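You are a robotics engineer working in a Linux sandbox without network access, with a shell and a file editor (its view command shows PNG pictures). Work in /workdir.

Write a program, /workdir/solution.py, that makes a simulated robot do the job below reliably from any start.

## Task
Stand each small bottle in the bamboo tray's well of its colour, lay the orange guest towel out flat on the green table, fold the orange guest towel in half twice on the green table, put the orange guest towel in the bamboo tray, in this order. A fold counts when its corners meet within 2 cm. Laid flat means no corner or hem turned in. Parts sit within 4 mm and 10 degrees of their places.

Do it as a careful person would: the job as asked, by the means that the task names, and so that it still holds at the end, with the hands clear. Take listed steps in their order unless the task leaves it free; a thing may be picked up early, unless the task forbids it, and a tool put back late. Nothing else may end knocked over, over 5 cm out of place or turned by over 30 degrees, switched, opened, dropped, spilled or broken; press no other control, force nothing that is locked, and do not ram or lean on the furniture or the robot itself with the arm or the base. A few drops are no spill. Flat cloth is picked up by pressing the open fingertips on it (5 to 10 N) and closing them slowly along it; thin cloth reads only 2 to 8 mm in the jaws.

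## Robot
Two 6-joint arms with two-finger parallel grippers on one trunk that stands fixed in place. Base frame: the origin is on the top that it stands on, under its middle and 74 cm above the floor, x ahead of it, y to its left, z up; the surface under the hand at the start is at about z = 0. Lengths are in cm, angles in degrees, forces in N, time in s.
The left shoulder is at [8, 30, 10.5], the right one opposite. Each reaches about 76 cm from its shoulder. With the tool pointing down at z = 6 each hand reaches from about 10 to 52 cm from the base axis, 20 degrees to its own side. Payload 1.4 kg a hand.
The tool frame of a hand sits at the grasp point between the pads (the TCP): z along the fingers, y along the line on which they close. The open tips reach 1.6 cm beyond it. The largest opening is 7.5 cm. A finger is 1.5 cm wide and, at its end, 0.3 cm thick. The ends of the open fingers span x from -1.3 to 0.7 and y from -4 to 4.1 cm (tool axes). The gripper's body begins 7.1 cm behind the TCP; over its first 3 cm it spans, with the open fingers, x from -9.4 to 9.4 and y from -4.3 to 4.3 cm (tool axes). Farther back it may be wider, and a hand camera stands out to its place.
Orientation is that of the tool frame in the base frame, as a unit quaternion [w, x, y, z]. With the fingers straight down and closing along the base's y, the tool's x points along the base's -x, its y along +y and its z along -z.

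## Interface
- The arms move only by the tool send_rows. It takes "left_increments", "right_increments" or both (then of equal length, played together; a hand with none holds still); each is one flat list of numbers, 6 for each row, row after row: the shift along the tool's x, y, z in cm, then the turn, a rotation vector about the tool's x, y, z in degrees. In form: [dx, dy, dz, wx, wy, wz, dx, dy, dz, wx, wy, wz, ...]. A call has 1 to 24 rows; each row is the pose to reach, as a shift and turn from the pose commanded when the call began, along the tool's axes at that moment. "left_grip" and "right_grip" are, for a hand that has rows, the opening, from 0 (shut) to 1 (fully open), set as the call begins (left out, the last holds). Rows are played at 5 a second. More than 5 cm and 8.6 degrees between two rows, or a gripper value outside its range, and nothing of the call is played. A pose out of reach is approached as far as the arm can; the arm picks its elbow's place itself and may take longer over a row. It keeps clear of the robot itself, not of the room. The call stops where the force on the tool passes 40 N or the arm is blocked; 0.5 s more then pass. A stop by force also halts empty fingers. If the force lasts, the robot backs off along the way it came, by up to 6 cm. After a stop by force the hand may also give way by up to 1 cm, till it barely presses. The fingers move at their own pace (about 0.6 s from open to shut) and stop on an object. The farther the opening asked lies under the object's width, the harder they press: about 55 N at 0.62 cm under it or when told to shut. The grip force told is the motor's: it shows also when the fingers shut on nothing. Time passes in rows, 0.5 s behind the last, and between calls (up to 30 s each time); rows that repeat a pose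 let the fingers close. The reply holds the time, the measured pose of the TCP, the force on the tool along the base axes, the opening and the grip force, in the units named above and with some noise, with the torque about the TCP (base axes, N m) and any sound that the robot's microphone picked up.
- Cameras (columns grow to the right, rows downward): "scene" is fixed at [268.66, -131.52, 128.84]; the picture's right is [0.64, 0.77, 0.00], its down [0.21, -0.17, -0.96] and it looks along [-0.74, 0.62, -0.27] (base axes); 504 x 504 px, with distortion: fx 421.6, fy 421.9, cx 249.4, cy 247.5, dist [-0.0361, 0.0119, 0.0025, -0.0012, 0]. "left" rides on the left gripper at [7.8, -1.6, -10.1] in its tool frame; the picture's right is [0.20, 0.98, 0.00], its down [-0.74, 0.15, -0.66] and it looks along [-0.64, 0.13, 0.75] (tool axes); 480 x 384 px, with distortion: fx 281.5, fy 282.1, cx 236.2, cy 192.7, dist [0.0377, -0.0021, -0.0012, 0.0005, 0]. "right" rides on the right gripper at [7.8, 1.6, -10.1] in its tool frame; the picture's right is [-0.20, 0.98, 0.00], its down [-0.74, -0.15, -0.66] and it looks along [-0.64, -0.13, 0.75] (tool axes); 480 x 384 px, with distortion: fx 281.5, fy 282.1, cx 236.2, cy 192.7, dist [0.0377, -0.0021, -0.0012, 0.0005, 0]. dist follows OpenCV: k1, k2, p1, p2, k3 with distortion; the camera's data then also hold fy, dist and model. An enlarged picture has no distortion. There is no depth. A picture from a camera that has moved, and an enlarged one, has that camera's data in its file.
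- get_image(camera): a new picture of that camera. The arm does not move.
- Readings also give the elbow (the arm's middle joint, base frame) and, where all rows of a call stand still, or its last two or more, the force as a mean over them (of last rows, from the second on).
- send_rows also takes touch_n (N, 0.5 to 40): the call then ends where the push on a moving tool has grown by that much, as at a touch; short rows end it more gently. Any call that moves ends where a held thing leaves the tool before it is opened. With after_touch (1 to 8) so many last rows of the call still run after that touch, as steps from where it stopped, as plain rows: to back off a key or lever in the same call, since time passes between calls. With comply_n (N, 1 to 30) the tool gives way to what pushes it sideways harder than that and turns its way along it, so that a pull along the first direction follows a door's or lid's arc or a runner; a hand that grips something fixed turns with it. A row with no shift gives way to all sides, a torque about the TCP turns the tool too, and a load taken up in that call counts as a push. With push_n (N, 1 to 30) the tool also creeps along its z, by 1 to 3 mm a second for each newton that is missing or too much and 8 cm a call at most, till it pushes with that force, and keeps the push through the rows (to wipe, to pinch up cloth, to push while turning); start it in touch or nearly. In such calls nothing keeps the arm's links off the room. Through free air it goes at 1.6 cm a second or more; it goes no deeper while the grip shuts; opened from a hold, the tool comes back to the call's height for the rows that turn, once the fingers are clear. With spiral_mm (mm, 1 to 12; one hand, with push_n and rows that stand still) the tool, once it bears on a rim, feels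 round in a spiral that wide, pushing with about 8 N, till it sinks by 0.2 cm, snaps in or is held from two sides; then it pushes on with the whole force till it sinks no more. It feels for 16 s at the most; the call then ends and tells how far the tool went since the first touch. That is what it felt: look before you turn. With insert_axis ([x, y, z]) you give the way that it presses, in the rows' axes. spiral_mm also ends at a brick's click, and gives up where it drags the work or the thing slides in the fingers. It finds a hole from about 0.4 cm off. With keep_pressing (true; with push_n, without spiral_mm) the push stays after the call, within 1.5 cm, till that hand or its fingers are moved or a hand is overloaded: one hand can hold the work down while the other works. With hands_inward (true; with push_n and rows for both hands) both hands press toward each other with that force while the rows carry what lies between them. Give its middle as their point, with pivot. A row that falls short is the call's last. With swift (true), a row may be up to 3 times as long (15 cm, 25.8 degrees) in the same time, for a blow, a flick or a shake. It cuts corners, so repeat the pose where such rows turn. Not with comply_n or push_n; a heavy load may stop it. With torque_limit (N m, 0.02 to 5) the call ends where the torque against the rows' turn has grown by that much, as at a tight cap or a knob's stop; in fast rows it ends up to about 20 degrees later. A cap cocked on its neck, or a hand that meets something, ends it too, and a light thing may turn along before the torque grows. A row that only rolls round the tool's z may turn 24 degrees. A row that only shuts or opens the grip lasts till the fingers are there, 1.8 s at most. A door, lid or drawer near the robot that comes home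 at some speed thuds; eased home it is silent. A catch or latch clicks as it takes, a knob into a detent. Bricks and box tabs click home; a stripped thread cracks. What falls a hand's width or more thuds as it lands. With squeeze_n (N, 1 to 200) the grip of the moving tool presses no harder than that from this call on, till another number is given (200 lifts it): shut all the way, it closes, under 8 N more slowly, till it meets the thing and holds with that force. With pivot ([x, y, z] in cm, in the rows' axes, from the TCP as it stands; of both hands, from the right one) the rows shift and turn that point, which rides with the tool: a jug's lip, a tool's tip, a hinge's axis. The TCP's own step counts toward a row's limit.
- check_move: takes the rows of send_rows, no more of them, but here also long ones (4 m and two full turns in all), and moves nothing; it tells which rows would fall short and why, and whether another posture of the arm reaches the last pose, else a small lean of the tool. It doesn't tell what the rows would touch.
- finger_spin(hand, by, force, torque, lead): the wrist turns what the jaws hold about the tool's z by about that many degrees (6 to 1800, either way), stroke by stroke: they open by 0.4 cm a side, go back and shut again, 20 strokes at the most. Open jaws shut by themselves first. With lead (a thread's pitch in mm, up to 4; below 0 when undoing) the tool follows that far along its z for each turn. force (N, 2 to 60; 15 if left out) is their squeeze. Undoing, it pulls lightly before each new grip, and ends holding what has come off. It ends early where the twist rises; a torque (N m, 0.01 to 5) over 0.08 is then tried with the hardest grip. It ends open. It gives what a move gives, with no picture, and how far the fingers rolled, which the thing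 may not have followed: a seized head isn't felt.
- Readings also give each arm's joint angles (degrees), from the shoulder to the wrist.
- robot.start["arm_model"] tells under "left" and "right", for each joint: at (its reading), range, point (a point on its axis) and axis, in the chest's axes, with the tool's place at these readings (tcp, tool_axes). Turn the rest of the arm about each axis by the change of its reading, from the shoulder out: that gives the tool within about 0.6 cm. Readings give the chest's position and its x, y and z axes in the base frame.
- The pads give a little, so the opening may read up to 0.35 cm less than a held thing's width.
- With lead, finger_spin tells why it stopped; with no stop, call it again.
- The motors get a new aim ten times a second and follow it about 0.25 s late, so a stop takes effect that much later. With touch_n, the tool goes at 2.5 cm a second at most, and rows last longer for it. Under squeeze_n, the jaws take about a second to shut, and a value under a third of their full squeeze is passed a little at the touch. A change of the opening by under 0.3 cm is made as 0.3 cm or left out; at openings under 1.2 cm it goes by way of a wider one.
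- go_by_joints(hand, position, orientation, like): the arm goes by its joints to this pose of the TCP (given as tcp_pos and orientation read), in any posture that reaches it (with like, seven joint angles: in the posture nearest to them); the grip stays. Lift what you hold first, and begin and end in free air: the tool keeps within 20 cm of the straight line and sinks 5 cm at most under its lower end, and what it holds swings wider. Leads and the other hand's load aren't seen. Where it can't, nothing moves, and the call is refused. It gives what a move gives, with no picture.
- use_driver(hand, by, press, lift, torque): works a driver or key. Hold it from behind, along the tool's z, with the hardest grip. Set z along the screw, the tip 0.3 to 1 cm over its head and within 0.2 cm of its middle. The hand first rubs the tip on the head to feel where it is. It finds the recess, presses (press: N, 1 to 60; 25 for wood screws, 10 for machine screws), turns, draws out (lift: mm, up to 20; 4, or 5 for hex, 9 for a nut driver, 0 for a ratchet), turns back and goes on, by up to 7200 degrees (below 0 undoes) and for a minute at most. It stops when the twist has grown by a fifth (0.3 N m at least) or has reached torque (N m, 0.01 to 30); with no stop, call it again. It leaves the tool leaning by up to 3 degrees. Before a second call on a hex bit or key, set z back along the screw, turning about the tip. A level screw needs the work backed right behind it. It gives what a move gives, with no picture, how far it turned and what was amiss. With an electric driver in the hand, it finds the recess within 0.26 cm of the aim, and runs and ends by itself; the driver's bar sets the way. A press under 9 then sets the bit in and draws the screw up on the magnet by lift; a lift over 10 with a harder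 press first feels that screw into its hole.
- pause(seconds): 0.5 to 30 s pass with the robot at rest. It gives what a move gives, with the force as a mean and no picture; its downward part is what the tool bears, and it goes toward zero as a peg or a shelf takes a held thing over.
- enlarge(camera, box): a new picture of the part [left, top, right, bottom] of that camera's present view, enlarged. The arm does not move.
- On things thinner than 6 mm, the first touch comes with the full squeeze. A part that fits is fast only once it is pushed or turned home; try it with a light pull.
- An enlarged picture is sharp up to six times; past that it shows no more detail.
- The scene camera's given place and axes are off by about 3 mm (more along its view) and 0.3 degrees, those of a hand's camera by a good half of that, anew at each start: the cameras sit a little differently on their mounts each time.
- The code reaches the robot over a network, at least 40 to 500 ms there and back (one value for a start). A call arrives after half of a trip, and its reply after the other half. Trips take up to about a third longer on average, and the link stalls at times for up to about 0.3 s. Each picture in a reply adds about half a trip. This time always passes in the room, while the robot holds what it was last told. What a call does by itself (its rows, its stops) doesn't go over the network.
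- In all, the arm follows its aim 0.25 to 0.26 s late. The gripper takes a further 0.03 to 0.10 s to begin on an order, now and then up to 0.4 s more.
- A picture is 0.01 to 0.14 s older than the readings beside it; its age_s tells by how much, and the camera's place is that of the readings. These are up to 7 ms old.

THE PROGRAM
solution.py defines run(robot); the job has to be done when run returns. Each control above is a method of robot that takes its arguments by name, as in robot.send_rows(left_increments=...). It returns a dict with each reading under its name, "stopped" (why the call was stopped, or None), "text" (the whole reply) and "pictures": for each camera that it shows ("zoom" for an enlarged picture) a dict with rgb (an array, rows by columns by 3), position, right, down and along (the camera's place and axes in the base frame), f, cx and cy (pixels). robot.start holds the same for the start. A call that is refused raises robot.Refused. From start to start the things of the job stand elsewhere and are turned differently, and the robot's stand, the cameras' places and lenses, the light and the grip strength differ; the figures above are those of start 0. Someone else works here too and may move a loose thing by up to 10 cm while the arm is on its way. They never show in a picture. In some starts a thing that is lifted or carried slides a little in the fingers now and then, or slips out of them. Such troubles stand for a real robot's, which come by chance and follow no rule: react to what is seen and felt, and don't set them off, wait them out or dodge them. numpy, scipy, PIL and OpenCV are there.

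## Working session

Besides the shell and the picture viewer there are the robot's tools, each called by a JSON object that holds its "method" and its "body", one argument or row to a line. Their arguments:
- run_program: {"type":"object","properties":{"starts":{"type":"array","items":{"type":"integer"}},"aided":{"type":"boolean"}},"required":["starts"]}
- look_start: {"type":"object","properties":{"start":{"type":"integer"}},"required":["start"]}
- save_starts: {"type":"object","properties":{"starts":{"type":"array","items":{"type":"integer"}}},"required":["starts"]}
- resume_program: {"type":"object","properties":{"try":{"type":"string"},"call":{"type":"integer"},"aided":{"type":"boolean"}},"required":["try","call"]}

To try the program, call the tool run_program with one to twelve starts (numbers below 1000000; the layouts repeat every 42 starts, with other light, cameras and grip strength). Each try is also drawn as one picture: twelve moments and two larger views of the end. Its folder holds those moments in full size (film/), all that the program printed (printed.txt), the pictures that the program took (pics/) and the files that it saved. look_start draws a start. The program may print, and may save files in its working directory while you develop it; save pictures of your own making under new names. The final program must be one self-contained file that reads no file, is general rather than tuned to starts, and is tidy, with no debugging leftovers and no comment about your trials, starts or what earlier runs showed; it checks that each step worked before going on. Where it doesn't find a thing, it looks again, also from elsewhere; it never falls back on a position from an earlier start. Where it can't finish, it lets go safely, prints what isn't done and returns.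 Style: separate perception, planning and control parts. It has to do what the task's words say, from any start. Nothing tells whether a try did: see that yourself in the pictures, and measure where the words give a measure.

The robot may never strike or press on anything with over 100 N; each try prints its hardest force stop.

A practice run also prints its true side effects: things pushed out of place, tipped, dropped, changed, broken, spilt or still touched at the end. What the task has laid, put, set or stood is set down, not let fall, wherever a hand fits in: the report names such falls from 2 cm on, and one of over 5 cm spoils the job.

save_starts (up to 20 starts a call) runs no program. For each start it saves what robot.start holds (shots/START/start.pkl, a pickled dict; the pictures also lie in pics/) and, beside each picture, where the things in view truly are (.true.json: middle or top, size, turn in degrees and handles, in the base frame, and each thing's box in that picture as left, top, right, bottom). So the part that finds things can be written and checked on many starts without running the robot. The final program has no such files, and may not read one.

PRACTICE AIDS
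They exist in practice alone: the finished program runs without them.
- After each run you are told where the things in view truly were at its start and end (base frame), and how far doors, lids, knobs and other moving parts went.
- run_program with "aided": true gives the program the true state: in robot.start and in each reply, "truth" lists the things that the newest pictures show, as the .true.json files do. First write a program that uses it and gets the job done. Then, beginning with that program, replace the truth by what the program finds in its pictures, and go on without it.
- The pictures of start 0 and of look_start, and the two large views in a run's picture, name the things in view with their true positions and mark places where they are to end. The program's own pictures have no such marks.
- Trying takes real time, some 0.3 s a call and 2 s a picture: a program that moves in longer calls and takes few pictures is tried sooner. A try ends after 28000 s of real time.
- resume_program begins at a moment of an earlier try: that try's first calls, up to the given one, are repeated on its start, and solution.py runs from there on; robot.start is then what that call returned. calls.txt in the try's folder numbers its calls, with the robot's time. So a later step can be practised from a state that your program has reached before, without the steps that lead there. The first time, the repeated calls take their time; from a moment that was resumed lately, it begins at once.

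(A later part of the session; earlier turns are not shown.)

```bash
cd /workdir && cat src/60_towel.py
```

```text
class ClothSkills:
    """Looking at the towel, pinching it, carrying it and letting it go."""

    def __init__(self, skills, scene):
        self.skills, self.scene = skills, scene
        self.outline = None
        self.held, self.twists = {}, {}

    def clearance(self, hand, neighbour=None):
        arm, blocks = self.skills.arms[hand], self.scene.blocks()
        return lambda joints: arm.clearance(joints, blocks, neighbour, PINCH_OPENING, floor=-1.5)

    def holds(self, hand):
        return 0.12 < self.skills.width(hand) < 3.0

    def tips(self, hand):
        return fingertips(*self.skills.pose(hand))

    def span(self):
        return norm(self.tips("left") - self.tips("right"))

    def views_of(self, hand, targets, count):
        """Steep views from different places that together show the points, each if they can twice."""
        skills = self.skills
        joints, shown, fineness = skills.viewpoints(hand, at_height(targets, 0), (30, 52), 60)
        places = skills.arms[hand].camera(joints)[0]
        worth = shown * np.sqrt(np.maximum(fineness, 0)) * unit(places[:, None] - at_height(targets, 0))[..., 2] ** 2
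        views, seen, apart = [], np.zeros(len(targets)), np.ones(len(joints))
        while len(views) < count and shown.any():
            best = (worth @ 0.1 ** seen * apart / np.sum(0.1 ** seen) - joint_distance(joints, skills.joints(hand)) / 2000).argmax()
            views.append(skills.view_from(hand, joints[best]))
            seen, apart = seen + shown[best], np.minimum(apart, 0.3 + norm(places - places[best]) / 25)
        return views

    def look(self, targets, layers=1):
        """Takes the towel's outline round some points, with more views of any stretch of it that was hidden."""
        hand, views = nearest_hand(targets.mean(axis=0)), []
        self.skills.park(OTHER[hand])
        for count in (2, 1, 1, 1):
            views += self.views_of(hand, targets, count)
            self.outline = Outline(views, self.scene.table, layers)
            hidden = self.outline.border[self.outline.is_hidden]
            if len(hidden) < 10:
                break
            targets = (hidden[::5, None] + 4 * direction(np.arange(0, 360, 90))).reshape(-1, 2)
        self.skills.park(hand)
        return self.outline

    def shift_seen(self, hand, point, guess=np.zeros(2), reach=2.0, edges=None):
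        """How far the border round a point, or a corner with these edges, has moved, if this hand's camera shows it."""
        view = self.skills.snap(hand)
        if view.sample(view.lit, at_height(self.outline.border_near(point) + guess, TOWEL_THICKNESS)).mean() < 0.6:
            return guess
        later = Outline([view], self.scene.table, self.outline.layers)
        shift = self.outline.shift_to(later, point, guess, reach)
        return shift if edges is None else later.crossing(point + shift, edges) - point

    def plan(self, choices):
        """The best pinches and postures for some hands, while any other hand is parked."""
        bodies = {hand: None if OTHER[hand] in choices else self.skills.arms[OTHER[hand]].all_spheres(parked(OTHER[hand])) for hand in choices}
        return plan_pinches(self.skills.arms, choices, {hand: self.clearance(hand, bodies[hand]) for hand in choices})

    def approach(self, grips, exact):
        """Brings the open hands above their (pinch, posture) grips; gives the poses that a last look calls for."""
        skills = self.skills
        if grips is None:
            raise Setback("the hands can't get at the towel")
        poses = {hand: skills.arms[hand].pose(joints) for hand, (_, joints) in grips.items()}
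        hovers = {hand: hovering(skills.arms[hand], joints) for hand, (_, joints) in grips.items()}
        for hand in sorted(poses, key=lambda hand: (skills.gap(hand, hovers[hand]) < 3, -norm(poses[hand][0] - skills.arms[hand].base))):
            skills.travel(hand, hovers[hand], grips[hand][0].opening)
        for hand, (pinch, _) in grips.items():
            try:
                shift = pinch.inward * (self.shift_seen(hand, pinch.point) @ pinch.inward)
                poses[hand] = poses[hand][0] + at_height(shift, 0), poses[hand][1]
            except Setback:
                if exact:
                    raise
        return poses

    def take(self, grips, exact=True):
        """Presses the open fingertips down, closes them along the cloth and lifts it a little."""
        skills, poses = self.skills, self.approach(grips, exact)
        if not skills.glide({hand: [(place + 4 * UP, axes), (place + 1.6 * UP, axes)] for hand, (place, axes) in poses.items()}, 2.0):
            raise Setback("something is in the way of the towel")
        skills.glide({hand: [(place + 1.0 * UP, axes)] for hand, (place, axes) in poses.items()}, SLOW)
        down = unit(np.sum([-UP @ axes for _, axes in poses.values()], axis=0))
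        self.held = {hand: pinch for hand, (pinch, _) in grips.items()}
        rows = 8 + int(3 * max(pinch.floor for pinch in self.held.values()))
        pressing = {"push_n": min(pinch.push for pinch in self.held.values()), "insert_axis": down.tolist()}
        skills.hold_still(poses, rows, **pressing)
        self.shut(pressing)
        skills.shift(dict.fromkeys(poses, 2.5 * UP))
        self.twists = self.twists_of(grips)
        if not all(self.holds(hand) and skills.width(hand) > 0.3 * (pinch.layers > 1) for hand, pinch in self.held.items()):
            raise Setback("the pinch did not take the towel")

    def shut(self, pressing):
        """A top pinch closes step by step; across several layers the hand follows the jaws, or they would drag the top one."""
        skills = self.skills
        for hand, pinch in self.held.items():
            if isinstance(pinch, TopPinch):
                for opening in np.linspace(pinch.opening, 0, 6)[1:]:
                    skills.set_jaws({hand: opening}, 2, **pressing)
            elif pinch.layers > 1 or isinstance(pinch, LayerPinch):
                openings = np.linspace(pinch.opening, 0.5 * pinch.layers, 4)
                for before, after in zip(openings, openings[1:]):
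                    skills.shift({hand: at_height(pinch.inward * (before - after) / 2, 0)}, grips={hand: after if after > openings[-1] else 0})
        skills.set_jaws(dict.fromkeys(self.held, 0), 4)

    @staticmethod
    def line(tips):
        return heading(tips["left"] - tips["right"]) if len(tips) == 2 else 0.0

    def twists_of(self, grips):
        """Each hand's yaw against the line between the hands."""
        line = self.line({hand: pinch.point for hand, (pinch, _) in grips.items()})
        return {hand: yaw_and_slant(self.skills.arms[hand].pose(joints)[1])[0] - line for hand, (_, joints) in grips.items()}

    def plan_way(self, starts, ways, twists):
        """Joint paths that take the fingertips through waypoints; two hands also turn with the line between them."""
        skills, hands = self.skills, list(ways)
        arms = [skills.arms[hand] for hand in hands]
        keys = np.stack([[[*fingertips(*arm.pose(starts[arm.hand])), 0], *with_turns(ways[arm.hand])] for arm in arms], axis=1)
        counts = 1 + (norm(np.diff(keys[..., :3], axis=0)).max(axis=1) / 3).astype(int)
        steps = np.concatenate([keys[:1]] + [np.linspace(a, b, count + 1)[1:] for a, b, count in zip(keys, keys[1:], counts)])
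        tips = steps[..., :3]
        yaws = np.reshape(self.line(dict(zip(hands, tips.swapaxes(0, 1)))), (-1, 1)) + steps[..., 3] + [twists[hand] for hand in hands]

        def gaps(joints):
            bodies = {hand: arm.all_spheres(joints[..., i, :], PINCH_OPENING) for i, (hand, arm) in enumerate(zip(hands, arms))}
            return np.stack([self.clearance(hand, bodies.get(OTHER[hand], skills.body(OTHER[hand])))(joints[..., i, :])
                             for i, hand in enumerate(hands)], -1)

        paths = plan_carrying(arms, [starts[hand] for hand in hands], tips, yaws, gaps)
        if Arm.joint_margin(paths[1:]).min() < -1 or np.abs(np.diff(paths, axis=0)).max() > 40 or gaps(paths).min() < min(gaps(paths[0]).min() - 0.3, 0):
            raise Setback("there is no clear way for the hands with the towel")
        return dict(zip(hands, paths.swapaxes(0, 1)))

    def carry(self, ways, pace=3.0, checked=True):
        arrived = self.skills.follow(self.plan_way({hand: self.skills.joints(hand) for hand in ways}, ways, self.twists), pace)
        self.twists = {hand: self.twists[hand] + with_turns(way)[-1, 3] for hand, way in ways.items()}
        if checked and not all(map(self.holds, ways)):
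            raise Setback("the towel has slipped from the fingers")
        if not arrived:
            raise Setback("a hand with the towel was stopped on its way")

    def let_go(self, away):
        """Opens the jaws and draws the fingers away from the edge that they held, so that it falls flat."""
        skills, held, self.held = self.skills, self.held, {}
        skills.set_jaws({hand: pinch.opening for hand, pinch in held.items()}, 3)
        places = {hand: skills.pose(hand)[0] + at_height(1.5 * away, 1.0) for hand in held}
        skills.glide({hand: [(place, None), (place + 1.5 * UP, None)] for hand, place in places.items()}, 2.5)
        skills.withdraw()


class TowelWork(ClothSkills):
    """Spreads the towel, folds it and puts it in the tray."""

    def __init__(self, skills, scene):
        super().__init__(skills, scene)
        self.site = self.expected = None
        self.far_end_smooth, self.drawn_in, self.hangings, self.missed = False, False, 0, []

    def run(self):
        """Takes the step that is due, and after each looks how far the work has got."""
        steps, stage, stalls = (self.spread, self.halve, self.quarter, self.stow), 0, 0
        persist(self.prepare, 3, self.skills.withdraw)
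        for _ in range(TOWEL_MOVES):
            try:
                if not (stage > 1 and stalls < 2 and self.even_out(stage, SETBACK_LIMITS[stage] + 0.3 * stalls)):
                    if stage == len(steps):
                        return
                    steps[stage]()
            except Setback as setback:
                print(f"Trying again: {setback}.")
                persist(self.free_hands, 2)
            reached = persist(lambda: self.review(stage), 3, self.search)
            stalls = stalls + 1 if reached == stage else 0
            stage = reached if stalls <= 2 * stage else 0
        raise Setback("the towel does not come to lie as it should")

    def prepare(self):
        views = self.scene.map_middle()
        self.site = plan_site(self.skills.arms.values(), self.scene.table)
        self.look(Outline(views, self.scene.table).border[::15])

    def search(self):
        """Finds the towel where it was not expected."""
        self.skills.withdraw()
        place, layers = self.expected
        self.expected = Outline(self.scene.scan(), self.scene.table, layers).sheet(place.yaw), layers

    def review(self, stage):
        """The stage reached after a step: the next one or the same one, or else, after a second look, the very first."""
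        place, layers = self.expected
        targets = place.point(*np.mgrid[-1:1:9j, -1:1:5j].reshape(2, -1) * (place.size[:, None] / 2 + 2))
        for _ in range(2 if stage else 1):
            targets = self.look(targets, layers).border[::15]
            for reached in (stage + 1, stage):
                if 1 <= reached <= 4 and self.has_reached(reached):
                    return reached
        return 0

    def sheet(self):
        return self.outline.sheet(self.expected[0].yaw)

    def has_reached(self, stage):
        border = self.outline.border
        if stage == 1:
            return self.sheet().measures(*SHEET_SIZES[1], 1.4) and self.scene.table.clutter.side_distance(border).min() > -1
        if stage == 4:
            return self.sheet().measures(*SHEET_SIZES[3], 2.5) and self.scene.tray.bed_distance(border).max() < 1
        return self.sheet().measures(*SHEET_SIZES[stage], 2.0)

    def abreast(self, frame, span, stages):
        """Waypoints for the holding hands side by side, from (ahead, height) in a frame."""
        return {hand: [frame.point(ahead, SIDE[hand] * span / 2, z) for ahead, z in stages] for hand in self.held}

    def plan_pair(self, left, right):
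        wanted = across(unit(left.tip - right.tip))
        return self.plan({"left": list(corner_pinches(left, wanted)), "right": list(corner_pinches(right, wanted))})

    def rank_pairs(self):
        """Pairs of corners with their costs, first those most like the ends of a short edge, by choice where the towel lies smooth."""
        def cost_of(pair):
            tips = np.array([corner.tip for corner in pair])
            failures = sum(np.sum(norm(tips - point) < 3.5) for point in self.missed)
            nearness = self.site.local(self.outline.border)[:, 0].max() - self.site.local(tips)[:, 0].mean()
            return pair_cost(*pair) + self.skills.random.uniform() + 2 * failures + self.far_end_smooth * min(nearness / 8, 3)

        pairs = [pair for pair in itertools.combinations(self.outline.corners[:9], 2) if norm(pair[0].tip - pair[1].tip) > 12]
        return sorted(((cost_of(pair), pair) for pair in pairs), key=lambda entry: entry[0])

    def choose_grips(self, ranking):
        """The cost of the best pair that the hands can take, and the grips for it or None."""
        best, least = (np.inf, None), WORST_PAIR
        for cost, pair in ranking:
            for left, right in (pair, pair[::-1]):
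                if cost < least and left.tip[1] > right.tip[1] - 10 and self.scene.table.inside([left.tip, right.tip]).min() > 1.2:
                    grips, effort = self.plan_pair(left, right)
                    if cost + effort / 15 < least:
                        best, least = (cost, grips), cost + effort / 15
        return best

    def tension(self):
        self.skills.hold_still(HANDS, 2)
        return (self.skills.force("right") - self.skills.force("left"))[:2] @ across(direction(self.site.yaw))

    def stretch(self):
        """Hangs the towel up and draws the hands apart till its top edge is taut; gives their span."""
        span = min(self.span(), TOWEL_WIDTH - 7)
        ways = self.abreast(self.site, span, [HANGING])
        middle = np.mean([self.tips(hand) for hand in HANDS], axis=0)
        lifted = {hand: at_height(middle + (self.tips(hand) - middle) * span / self.span(), 15) for hand in HANDS}
        self.carry({hand: [lifted[hand], *ways[hand]] for hand in HANDS})
        slack = self.tension()
        while span < WIDEST_SPAN:
            span += 1.5
            self.carry(self.abreast(self.site, span, [HANGING]), 1.0)
            if self.tension() > slack + 7:
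                break
        return self.span() - 1.0

    def lay(self, layings):
        """Lets the hanging towel down in the first of some (frame, span, stages) ways that the arms can go."""
        starts = {hand: self.skills.joints(hand) for hand in self.held}
        for frame, span, stages in layings:
            try:
                self.plan_way(starts, self.abreast(frame, span, stages), self.twists)
            except Setback:
                continue
            self.carry(self.abreast(frame, span, stages[:1]), 1.5)
            self.skills.hold_still(self.held, 4)
            self.carry(self.abreast(frame, span, stages[1:]), 2.5)
            self.far_end_smooth = frame is self.site and len(self.held) == 2
            return self.let_go(-direction(frame.yaw))
        raise Setback("there is no way to lay the towel down")

    def spread(self):
        """Hangs the towel from two corners and lays it down again, or first gets such corners within reach."""
        self.expected = ideal_sheet(self.site.centre, self.site.yaw, SHEET_SIZES[1]), 1
        doubled = self.outline.area < 0.58 * TOWEL_LENGTH * TOWEL_WIDTH and self.sheet().raggedness < 1.8
        ranking = [] if doubled or self.hangings >= SHAKE_EVERY else self.rank_pairs()
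        cost, grips = self.choose_grips(ranking)
        better = [pair for rating, pair in ranking[:2] if rating < cost - 2 and pair_cost(*pair) < GOOD_PAIR and not self.drawn_in]
        self.drawn_in = bool(better)
        if any(self.draw_in(pair) for pair in better):
            return
        if grips is None:
            return self.shake_out()
        self.hangings += 1
        self.seize(grips)
        self.lay(plan_layings(self.site, self.stretch()))

    def draw_in(self, pair):
        """Drags the towel by its top till two corners lie in easy reach; False if that can't be done."""
        middle = (pair[0].tip + pair[1].tip) / 2
        pull = self.site.point(9, 0)[:2] - middle
        pinch = TopPinch(middle + 13 * unit(pull), -unit(pull))
        return norm(pull) > 5 and self.outline.outside(pinch.point) < -3 and self.tow(pinch, with_turns([at_height(pinch.point + pull, 3)]))

    def seize(self, grips):
        """Pinches the crumpled towel, and notes the places till a pinch has held."""
        self.missed += [pinch.point for pinch, _ in grips.values()]
        self.take(grips, exact=False)
        self.far_end_smooth, self.missed = False, []

    def shake_out(self):
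        """Hangs the towel from its top layer alone, which opens any fold, and drags it down onto the site."""
        pinches = [(pinch, cost + 30 * sum(norm(pinch.point - point) < 3.5 for point in self.missed)) for pinch, cost in top_pinches(self.outline)]
        grips = min((self.plan({hand: pinches}) for hand in HANDS), key=lambda plan: plan[1])[0]
        if grips is None:
            raise Setback("the hands can't get at the towel")
        self.seize(grips)
        self.hangings = 0
        self.carry({hand: [at_height(self.tips(hand), 15), *way] for hand, way in self.abreast(self.site, 4, [HANGING]).items()})
        self.lay(plan_layings(self.site, 4))

    def free_hands(self):
        """Lowers what is still held onto the site, lets it go and draws both arms back."""
        skills = self.skills
        if any(self.holds(hand) and self.tips(hand)[2] > 5 for hand in self.held):
            tips = np.mean([self.tips(hand) for hand in self.held], axis=0)
            stages = [(np.clip(self.site.local(tips)[0], -12, 12), min(tips[2], 35)), (-14, 2)]
            try:
                self.carry(self.abreast(self.site, 22, stages), 2.5, checked=False)
            except Setback:
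                skills.glide({hand: [(at_height(skills.pose(hand)[0], 5), None)] for hand in self.held}, SLOW, touch_n=20)
        if self.held:
            self.let_go(-direction(self.site.yaw))
        skills.withdraw()

    def rehearse(self, pinches, *legs):
        """Grips for some pinches, or None if the arms can't go on from there through the legs' waypoints."""
        grips = self.plan({hand: [(pinch, 0)] for hand, pinch in pinches.items()})[0]
        if grips is None:
            return None
        starts, twists = {hand: joints for hand, (_, joints) in grips.items()}, self.twists_of(grips)
        try:
            for ways in ({hand: [at_height(pinch.point, pinch.floor + 2.5)] for hand, pinch in pinches.items()}, *legs):
                starts = {hand: path[-1] for hand, path in self.plan_way(starts, ways, twists).items()}
                twists = {hand: twists[hand] + with_turns(way)[-1, 3] for hand, way in ways.items()}
        except Setback:
            return None
        return grips

    def fold(self, sheet, fold, grips):
        """Turns the pinched edge over; before it lands, each hand looks where its goal has got to."""
        self.take(grips)
        self.carry(fold.waypoints()[0], 2.0)
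        if fold.pull:
            corners = {hand: (sheet.corners[1, SIDE[hand]], sheet.edges((1, SIDE[hand]))) for hand in HANDS}
            shifts = {hand: self.shift_seen(hand, tip, -fold.pull * fold.way, 6.0, edges) for hand, (tip, edges) in corners.items()}
        else:
            shifts = {hand: fold.way * (self.shift_seen(hand, fold.goals[hand], reach=2.5) @ fold.way) for hand in HANDS}
        self.carry(fold.waypoints(shifts)[1], 1.5)
        self.let_go(fold.way)

    def tow(self, pinch, way):
        """Pulls the towel along with whichever hand can go the whole way; False if neither can."""
        for hand in HANDS:
            grips = self.rehearse({hand: pinch}, {hand: way})
            if grips is not None:
                self.take(grips)
                self.carry({hand: way}, 1.5)
                self.let_go(-direction(heading(pinch.inward) + way[-1][3]))
                return True
        return False

    def even_out(self, stage, limit):
        """Draws the top layer's corner out to the others; False if it is near enough or out of reach."""
        sheet = self.sheet()
        plan = plan_evening(self.outline, sheet, TRAY_FLOOR * (stage == 4), limit)
        self.expected = sheet, self.outline.layers
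        return plan is not None and self.tow(*plan)

    def halve(self):
        """The corners are pinched aslant, which keeps the wrists apart and the cameras off the arms."""
        sheet = self.sheet()
        for spare, twists in itertools.product((0, 4), FOLD_TWISTS):
            fold = plan_first_fold(self.skills.arms, sheet, dict(zip(HANDS, twists)), spare)
            grips = self.rehearse_fold(fold)
            if grips is not None:
                self.expected = ideal_sheet(sheet.point(TOWEL_LENGTH / 4 - fold.pull, 0)[:2], sheet.yaw, SHEET_SIZES[2]), 2
                return self.fold(sheet, fold, grips)
        raise Setback("the hands can't fold the towel where it lies")

    def rehearse_fold(self, fold):
        return self.rehearse(fold.pinches, *fold.waypoints())

    def quarter(self):
        """Folds the halved towel again, or first swings it round to where that is easier."""
        sheet, table = self.sheet(), self.scene.table
        fold = plan_second_fold(sheet)
        grips, tried = self.rehearse_fold(fold), []
        for cost, pinch, way, place in plan_turnings(sheet, table):
            if len(tried) > 15 or grips is not None and cost > awkwardness(sheet, table) - 2:
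                break
            if all(norm(place.centre - other.centre) + abs(place.yaw - other.yaw) / 4 > 2 for other in tried):
                tried.append(place)
                self.expected = ideal_sheet(place.centre, place.yaw, SHEET_SIZES[2]), 2
                if self.rehearse_fold(plan_second_fold(self.expected[0])) is not None and self.tow(pinch, way):
                    return
        self.expected = ideal_sheet(sheet.point(0, -sheet.size[1] / 4)[:2], sheet.yaw, SHEET_SIZES[3]), 4
        self.fold(sheet, fold, grips)

    def stow(self):
        self.scene.find_tray()
        sheet, tray = self.sheet(), self.scene.tray
        self.expected = ideal_sheet(tray.bed, heading(tray.along), SHEET_SIZES[3]), 4
        if not self.tow(*plan_stowing(sheet, tray)):
            raise Setback("neither hand can take the towel to the tray")
```

```bash
cd /workdir && cat src/34_plan_towel.py
```

```text
PINCH_OPENING, PINCH_INSET = 3.6, 1.5
TOWEL_MOVES, LAYER_SLIP, FOLD_REACH = 45, 1.35, 49.0
GOOD_PAIR, WORST_PAIR, SHAKE_EVERY = 4.0, 14.0, 7
FOLD_TWISTS = (30, 30), (45, 30), (30, 45), (60, 30), (30, 60), (15, 15), (0, 0), (45, 75), (75, 45), (60, 90), (90, 60)
SETBACK_LIMITS = {2: 1.75, 3: 2.1, 4: 2.0}
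SHEET_SIZES = {1: (TOWEL_LENGTH, TOWEL_WIDTH), 2: (21.4, 28.2), 3: (22.0, 14.6)}
CLOTH_HOVER, HANGING, WIDEST_SPAN = 11.0, (12.0, 43.0), 32.0


def rim_of(size):
    return evenly_spaced(np.array([[1, 1], [1, -1], [-1, -1], [-1, 1], [1, 1]]) * size / 2, 100)


def plan_site(arms, table):
    """The place for the flat towel, its length pointing away from the robot: bare, and in both hands' reach."""
    centres = np.mgrid[28:44:0.5, -32:32:0.5].reshape(2, -1).T
    rim = rim_of(SHEET_SIZES[1])
    rim = np.vstack([rim, rim[::5] * 0.7, rim[::10] * 0.3])
    found = []
    for yaw in range(-9, 22, 3):
        frame = Site(np.zeros(2), yaw)
        points = centres[:, None] + frame.point(*rim.T)[:, :2]
        room, inside = table.clutter.side_distance(points).min(axis=1), table.inside(points).min(axis=1)
        costs = 8 * np.maximum(1.2 - room, 0) + 2.5 * np.maximum(0.5 - inside, 0) + 1.5 * np.maximum(3.5 - np.minimum(room, inside), 0)
        costs += max(yaw / 12, -yaw / 6) + np.maximum(np.abs(centres[:, 1] + 3) - 10, 0) ** 2 / 12
        for arm in arms:
            far, near = (centres + frame.point(end * TOWEL_LENGTH / 2, arm.side * TOWEL_WIDTH / 2)[:2] for end in (1, -1))
            costs += np.maximum(norm(far - arm.base[:2]) - 51, 0) ** 2 / 30 + np.maximum(19 - norm(near), 0) ** 2 / 6
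            cramped = np.maximum(1.3 - norm((near - arm.base[:2]) / [9.5, 14.5]), 0)
            costs += 10 * cramped + 100 * np.maximum(cramped - 0.2, 0)
        found.append((costs.min(), Site(centres[costs.argmin()], yaw)))
    return min(found, key=lambda entry: entry[0])[1]


def landing(drop, start, end):
    """(Ahead, height) stages that lay a hanging cloth; they begin shallow, or its hem would buckle under."""
    stages = [(start, drop + 1.5), (start - 0.24 * drop, 0.94 * drop)]
    if start - end < 0.9 * drop:
        return stages + [(end + 2, 0.63 * drop), (end, 1.0)]
    return stages + [(start - 0.41 * drop, 0.83 * drop), (end + 4, 4), (end, 1.0)]


def plan_layings(site, span):
    """Ways to lay the towel, the best first, as (frame, span, stages).

    Held by a short edge, it is laid at its whole length. A long edge is turned to run along the site.
    Else the edge that hangs free, which comes to lie smooth, is laid within the hands' reach.
    """
    flap = Pinch(site.centre, UP).flap
    drop = TOWEL_LENGTH - flap
    if abs(span - (TOWEL_WIDTH - 2 * PINCH_INSET)) < 2.4:
        for shift, spare in ((0, 5.0), (0, 2.0), (1.5, 2.0), (3, 2.0)):
            yield site, span, landing(drop, TOWEL_LENGTH / 2 + shift + spare, flap + shift - TOWEL_LENGTH / 2)
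    if span > TOWEL_WIDTH:
        for turned, shift in itertools.product((-90, 90, -65, 65, -40, 40), (1, 5)):
            yield Site(site.point(shift, 0)[:2], site.yaw + turned), span, landing(TOWEL_WIDTH - flap, 14, -10.5)
    for start, end in ((22, -13), (16, -9)):
        yield site, min(span, TOWEL_WIDTH - 1), landing(drop, start, end)


def turning_over(ends, way, length, layers):
    """Waypoints that fold an edge over a cloth of this length, down onto the ends: those before a last look, and after."""
    top = 2 * layers * TOWEL_THICKNESS
    peak = [(length / 2 - 1.5, 0.69 * length)] if layers == 1 else []
    parts = [*peak, (length / 2 - 0.5, length / 2 - 7), (length / 5, top + 0.22 * length)], [(2.5, top + 3), (0, top + 0.3)]
    return [{hand: [at_height(end - back * way, z) for back, z in part] for hand, end in ends.items()} for part in parts]


@dataclass
class Fold:
    """Pinches, the points of the lower layer that they are to meet, the way there, and how far the cloth is drawn against it."""
    pinches: dict
    goals: dict
    way: np.ndarray
    length: float
    pull: float = 0.0

    def turn(self, hand):
        """How far a hand turns to end as the mirror image of its pinch."""
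        return 2 * wrap(heading(self.way) - heading(self.pinches[hand].inward))

    def outward(self, hand):
        return direction(heading(self.pinches[hand].inward) + self.turn(hand))

    def waypoints(self, shifts=None):
        shifts = shifts or dict.fromkeys(HANDS, -self.pull * self.way)
        ends = {hand: self.goals[hand] + shifts[hand] - self.outward(hand) * pinch.flap for hand, pinch in self.pinches.items()}
        over, down = turning_over(ends, self.way, self.length, self.pinches["left"].layers)
        return {hand: with_turns(points, self.turn(hand) * np.arange(1, len(points) + 1) / len(points)) for hand, points in over.items()}, down


def plan_first_fold(arms, sheet, twists, spare):
    """The near edge onto the far one, which is drawn in to easy reach; a little askew, which the second fold evens out."""
    way, pinches, goals = direction(sheet.yaw), {}, {}
    for hand in HANDS:
        near, far = (sheet.corners[end, SIDE[hand]] for end in (-1, 1))
        pinches[hand] = corner_pinch(near, direction(sheet.yaw - 45 * SIDE[hand]), direction(sheet.yaw - twists[hand] * SIDE[hand]))
        offset = pinches[hand].point - near
        goals[hand] = far + offset - 2 * way * (offset @ way) + (0.3 * SIDE[hand] - LAYER_SLIP) * across(way)
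    pulls = np.arange(2.0, 18.0)
    beyond = np.max([norm(goals[hand] - np.outer(pulls, way) - arms[hand].base[:2]) for hand in HANDS], axis=0) - FOLD_REACH
    return Fold(pinches, goals, way, TOWEL_LENGTH, pulls[np.maximum(beyond, 0).argmin()] + spare)


def plan_second_fold(sheet):
    """The left side of the halved towel onto the right one, so that the closed side will face the tray."""
    along = direction(sheet.yaw)
    places = {edge: {hand: sheet.corners[SIDE[hand], edge] - SIDE[hand] * (2.0 - 0.4 * SIDE[hand]) * along for hand in HANDS} for edge in (1, -1)}
    return Fold({hand: Pinch(place, -across(along), 2) for hand, place in places[1].items()},
                {hand: place + 0.7 * across(along) - 0.2 * along for hand, place in places[-1].items()}, -across(along), TOWEL_WIDTH)


def awkwardness(place, table):
    """How badly the halved towel lies for the second fold: the hands hinder each other unless it is turned to the left."""
    ahead, left = place.centre
    wanted = np.interp(left, [-20, 0, 16], [15, 27, 48])
    room = table.room(place.point(*rim_of(SHEET_SIZES[2]).T)).min()
    return max(wanted - place.yaw, place.yaw - wanted - 10, 0) / 5 + max(abs(ahead - 32.5) - 2.5, 0) / 2 + max(2.5 - room, 0)


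def plan_turnings(sheet, table):
    """Straight pulls on the left end of the fold that swing the halved towel round, the best first: (cost, pinch, waypoints, place)."""
    pinch = Pinch(sheet.corners[-1, 1] - 3 * across(direction(sheet.yaw)), direction(sheet.yaw), 2)
    hitch, options = pinch.point + 2.5 * pinch.inward, []
    arm = norm(hitch - sheet.centre)
    for bearing in range(140, 250, 10):
        step, lead = direction(sheet.yaw + bearing), heading(hitch - sheet.centre)
        way, turned = [], 0.0
        for distance in range(1, 22):
            turned += np.degrees(step @ across(direction(lead + turned)) / trailing_length(sheet.size, arm))
            way.append([*hitch + distance * step, 3.0, turned])
            place = Site(way[-1][:2] - arm * direction(lead + turned), sheet.yaw + turned)
            options.append((awkwardness(place, table) + distance / 20 + abs(bearing - 180) / 100, pinch, way[::-3][::-1], place))
    return sorted(options, key=lambda option: option[0])


def trailing_length(size, arm):
    """A flat thing towed at this distance from its middle runs as if on an axle that far behind the hitch."""
    return arm + size @ size / 12 / arm


def plan_stowing(sheet, tray):
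    """A pinch at the middle of the closed side, and waypoints that tow the folded towel square over the tray's rim."""
    middle = (sheet.corners[1, 1] + sheet.corners[-1, 1]) / 2
    pinch = Pinch(middle, -across(direction(sheet.yaw)), 4, TRAY_TOP * (tray.side_distance(middle) < 2))
    bed, length = Site(tray.bed, heading(across(tray.along))), trailing_length(sheet.size, 6.0) - 2
    first = pinch.point + pinch.inward * (length + 3)
    last = bed.point(np.clip(bed.local(first)[0] + 25, -length - 10, -length - 4), 0)[:2]
    handle = norm(last - first) / 3
    curve = BPoly(np.array([first, first - handle * pinch.inward, last - handle * direction(bed.yaw), last])[:, None], [0, 1])
    shares = np.linspace(0, 1, 10 if bed.local(last - first + bed.centre)[0] > 2 else 1)
    leads = unit(curve(shares, 1))
    hitches = np.vstack([at_height(curve(shares) + length * leads, np.minimum(4.5 + 3 * shares, 6)), bed.point(3, 0, 6),
                         bed.point(sheet.size[1] / 2 + 0.7 - pinch.flap, 0, TRAY_TOP + 0.5)])
    return pinch, with_turns(hitches, wrap(np.append(heading(leads), [bed.yaw] * 2) - heading(-pinch.inward)))


def with_turns(points, turns=0.0):
    """Waypoints with a fourth number: how far the hand is to have turned there."""
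    points = np.array(points, float)
    return points if points.shape[1] == 4 else at_radius(points, turns)


def pair_cost(first, second):
    """How unlike the two ends of the towel's short edge two corners of the outline are."""
    chord = second.tip - first.tip
    askew = sum(np.degrees(np.arccos(min((corner.edges @ unit(sign * chord)).max(), 1))) for corner, sign in ((first, 1), (second, -1)))
    spare = TOWEL_WIDTH - norm(chord)
    return first.doubt + second.doubt + min(askew / 25, 3) + max(spare, 0) / 4 + np.clip(-2 * (spare + 1.5), 0, 6)


def slanted_axes(yaw, slant):
    """Tool orientation whose camera looks toward yaw, with the fingers tipped by a plane vector of degrees."""
    return from_rotvec(at_height(-across(slant), 0)) @ tool_axes(yaw)


def yaw_and_slant(axes):
    slant = unit(axes[:2, 2]) * np.degrees(np.arccos(np.clip(-axes[2, 2], -1, 1)))
    return np.array([heading(-(slanted_axes(0, -slant) @ FINGERS_DOWN @ axes)[:, 0]), *slant])


def fingertips(place, axes):
    return place + TIP_REACH * axes[..., 2]


@dataclass
class Pinch:
    """A pinch across an edge of the cloth: one fingertip on the table just outside `point`, the other on the cloth."""
    point: np.ndarray
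    inward: np.ndarray
    layers: int = 1
    floor: float = 0.0
    outside, push = 0.7, 7.0

    @property
    def opening(self):
        return PINCH_OPENING + 0.5 * (self.layers - 1)

    @property
    def rise(self):
        """How much higher the fingertip on the cloth stands than the other."""
        return 0.1 * self.layers * (self.layers + 1)

    @property
    def flap(self):
        """How far beyond the fingertips the edge comes to lie when it is let go."""
        return self.opening - self.outside - 0.85

    def pose(self, yaw, lean):
        tipped = from_rotvec(at_height(-across(self.inward) * np.degrees(self.rise / self.opening), 0))
        axes = tipped @ tool_axes(yaw, lean)
        middle = self.point + self.inward * (self.opening / 2 - self.outside) - 0.3 * direction(yaw)
        return at_height(middle, self.floor + self.rise / 2) - TIP_REACH * axes[..., 2], axes


@dataclass
class TopPinch(Pinch):
    """A pinch with both fingertips on the cloth, which takes its top layer only; it feels its way down from high up."""
    floor: float = TRAY_TOP + 0.3
    opening, outside = 6.0, 3.0


@dataclass
class LayerPinch(Pinch):
    """A pinch across the edge of a stack's top layer: the outer fingertip passes over the layers below."""
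    rise: float = 0.0
    opening, push = 3.8, 5.0


def plan_evening(outline, sheet, floor, limit):
    """A pinch and waypoints that draw the top layer's corner outward, if it lies farther in than a limit."""
    key, top = (1, 1 if outline.layers == 2 else -1), floor + 0.5 * outline.layers + 0.2
    setback, slope = outline.setback(sheet, key, top)
    if setback < limit:
        return None
    back, inward = sheet.edges(key)
    pinch = LayerPinch(sheet.corners[key] + 2.3 * back + (setback + 2.3 * slope) * inward, inward, 1, top, -0.2 * outline.layers)
    end = pinch.point + (pinch.flap + 1.3 - setback) * inward
    return pinch, with_turns([at_height(end, top + 1.1), at_height(end, top + 0.4)])


def corner_pinch(tip, middle, inward):
    """The pinch that closes along `inward` at a corner whose middle runs off along `middle`."""
    return Pinch(tip + PINCH_INSET * np.sqrt(2) * (middle - inward * (middle @ inward)), inward)


def corner_pinches(corner, wanted):
    """The ways to pinch a corner, each with a cost for closing along another direction than the wanted one."""
    middle = unit(corner.edges.sum(axis=0))
    half = np.degrees(np.arccos(middle @ corner.edges[0]))
    for turned in np.linspace(-1, 1, 5) * min(half, 90 - half):
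        inward = direction(heading(middle) + turned)
        yield corner_pinch(corner.tip, middle, inward), np.degrees(np.arccos(min(abs(inward @ wanted), 1))) / 4


def top_pinches(outline):
    """Top pinches with their costs: near the corners, or else anywhere."""
    for corner in outline.corners[:6]:
        middle = unit(corner.edges.sum(axis=0))
        yield TopPinch(corner.tip + 6.5 * middle, middle), 5 * corner.doubt
    cells = FINE_CELLS[::20, ::20]
    for cell in cells[outline.outside(cells) < -3.5][::3]:
        yield TopPinch(cell, direction(0)), 40


def hovering(arm, joints):
    place, axes = arm.pose(joints)
    return arm.reach(at_height(place, CLOTH_HOVER), axes)


def plan_pinches(arms, choices, clearances):
    """For each hand, one of its (pinch, cost) choices and a posture for it, clear of the other hand; and the cost."""
    yaws, leans = np.mgrid[-90:91:180, -12:37:4].reshape(2, -1)
    options = {}
    for hand, pinches in choices.items():
        rated = []
        for pinch, extra in pinches:
            joints, costs = rated_postures(arms[hand], *pinch.pose(heading(pinch.inward) + yaws, leans), clearances[hand])
            rated += zip(costs + extra + np.abs(leans) / 5, itertools.repeat(pinch), joints)
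        options[hand] = sorted(rated, key=lambda option: option[0])[:60]
    costs = sum(np.ix_(*([option[0] for option in options[hand]] for hand in options)))
    if len(options) == 2:
        postures = {hand: np.array([option[2] for option in options[hand]]) for hand in options}
        for stage in (postures, {hand: hovering(arms[hand], joints) for hand, joints in postures.items()}):
            first, second = (arms[hand].all_spheres(joints, PINCH_OPENING)[:, 7:] for hand, joints in stage.items())
            gaps = sphere_gap(first[:, None], second) - 1.0
            costs = np.where(gaps < 0.1, np.inf, costs + 5 * np.maximum(2 - gaps, 0))
    if costs.min() == np.inf:
        return None, np.inf
    best = np.unravel_index(costs.argmin(), costs.shape)
    return {hand: options[hand][index][1:] for hand, index in zip(options, best)}, costs.min()


def plan_carrying(arms, starts, tips, yaws, gaps):
    """Joint paths that take the fingertips of one or both hands through points (step, hand, xyz).

    The hands stay as upright, and as near their yaws (step, hand), as their joints and the gaps allow.
    Each hand's yaw and slant are sought as seen from its shoulder, where they change least.
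    """
    bearings = heading(tips - [arm.base for arm in arms])
    first = np.array([yaw_and_slant(turn(2, -bearing) @ arm.pose(joints)[1]) for arm, joints, bearing in zip(arms, starts, bearings[0])])
    firmness = np.interp(tips[..., 2:], [4, 16], [1 / 8, 1 / 30])
    steps = norm(np.diff(tips, axis=0)).max(axis=1) + 0.3
    smoothing = np.kron(np.diff(np.eye(len(tips)), axis=0) / (3 * np.sqrt(steps))[:, None], np.eye(first.size))

    def postures(angles):
        axes = turn(2, bearings) @ slanted_axes(angles[..., 0], angles[..., 1:])
        places = tips - TIP_REACH * axes[..., 2]
        return np.stack([arm.solve(places[..., i, :], axes[..., i, :, :]) for i, arm in enumerate(arms)], -2)

    def strains(angles):
        joints = postures(angles)
        awry = np.concatenate([wrap(angles[..., :1] + (bearings - yaws)[..., None]), angles[..., 1:]], -1) * firmness
        beyond = np.maximum(7 - np.minimum(joints - JOINT_LOW, JOINT_HIGH - joints), 0)
        close = 4 * np.maximum(1.5 - gaps(joints), 0)[..., None]
        return np.concatenate([awry, beyond, close], -1).reshape(angles.shape[:-2] + (-1,))

    def unpacked(values):
        return np.concatenate([first.ravel(), values]).reshape(tips.shape)

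    def misfits(values):
        return np.concatenate([strains(unpacked(values)).ravel(), smoothing @ unpacked(values).ravel()])

    def slopes(values):
        nudges = 0.2 * np.eye(first.size).reshape(-1, 1, *first.shape)
        changes = (strains(unpacked(values) + nudges) - strains(unpacked(values) - nudges)) / 0.4
        return np.vstack([block_diag(*changes.transpose(1, 2, 0)), smoothing])[:, first.size:]

    guesses = np.tile(first * [1, 0, 0], (40, len(tips), 1, 1))
    guesses[..., 1] = 3.0 * np.arange(40)[:, None, None]
    upright = np.minimum(Arm.joint_margin(postures(guesses)), 5).argmax(axis=0)
    guess = np.take_along_axis(guesses, upright[None, ..., None], 0)[0]
    best = least_squares(misfits, guess[1:].ravel(), slopes, ftol=1e-3, max_nfev=60)
    return postures(unpacked(best.x))
```

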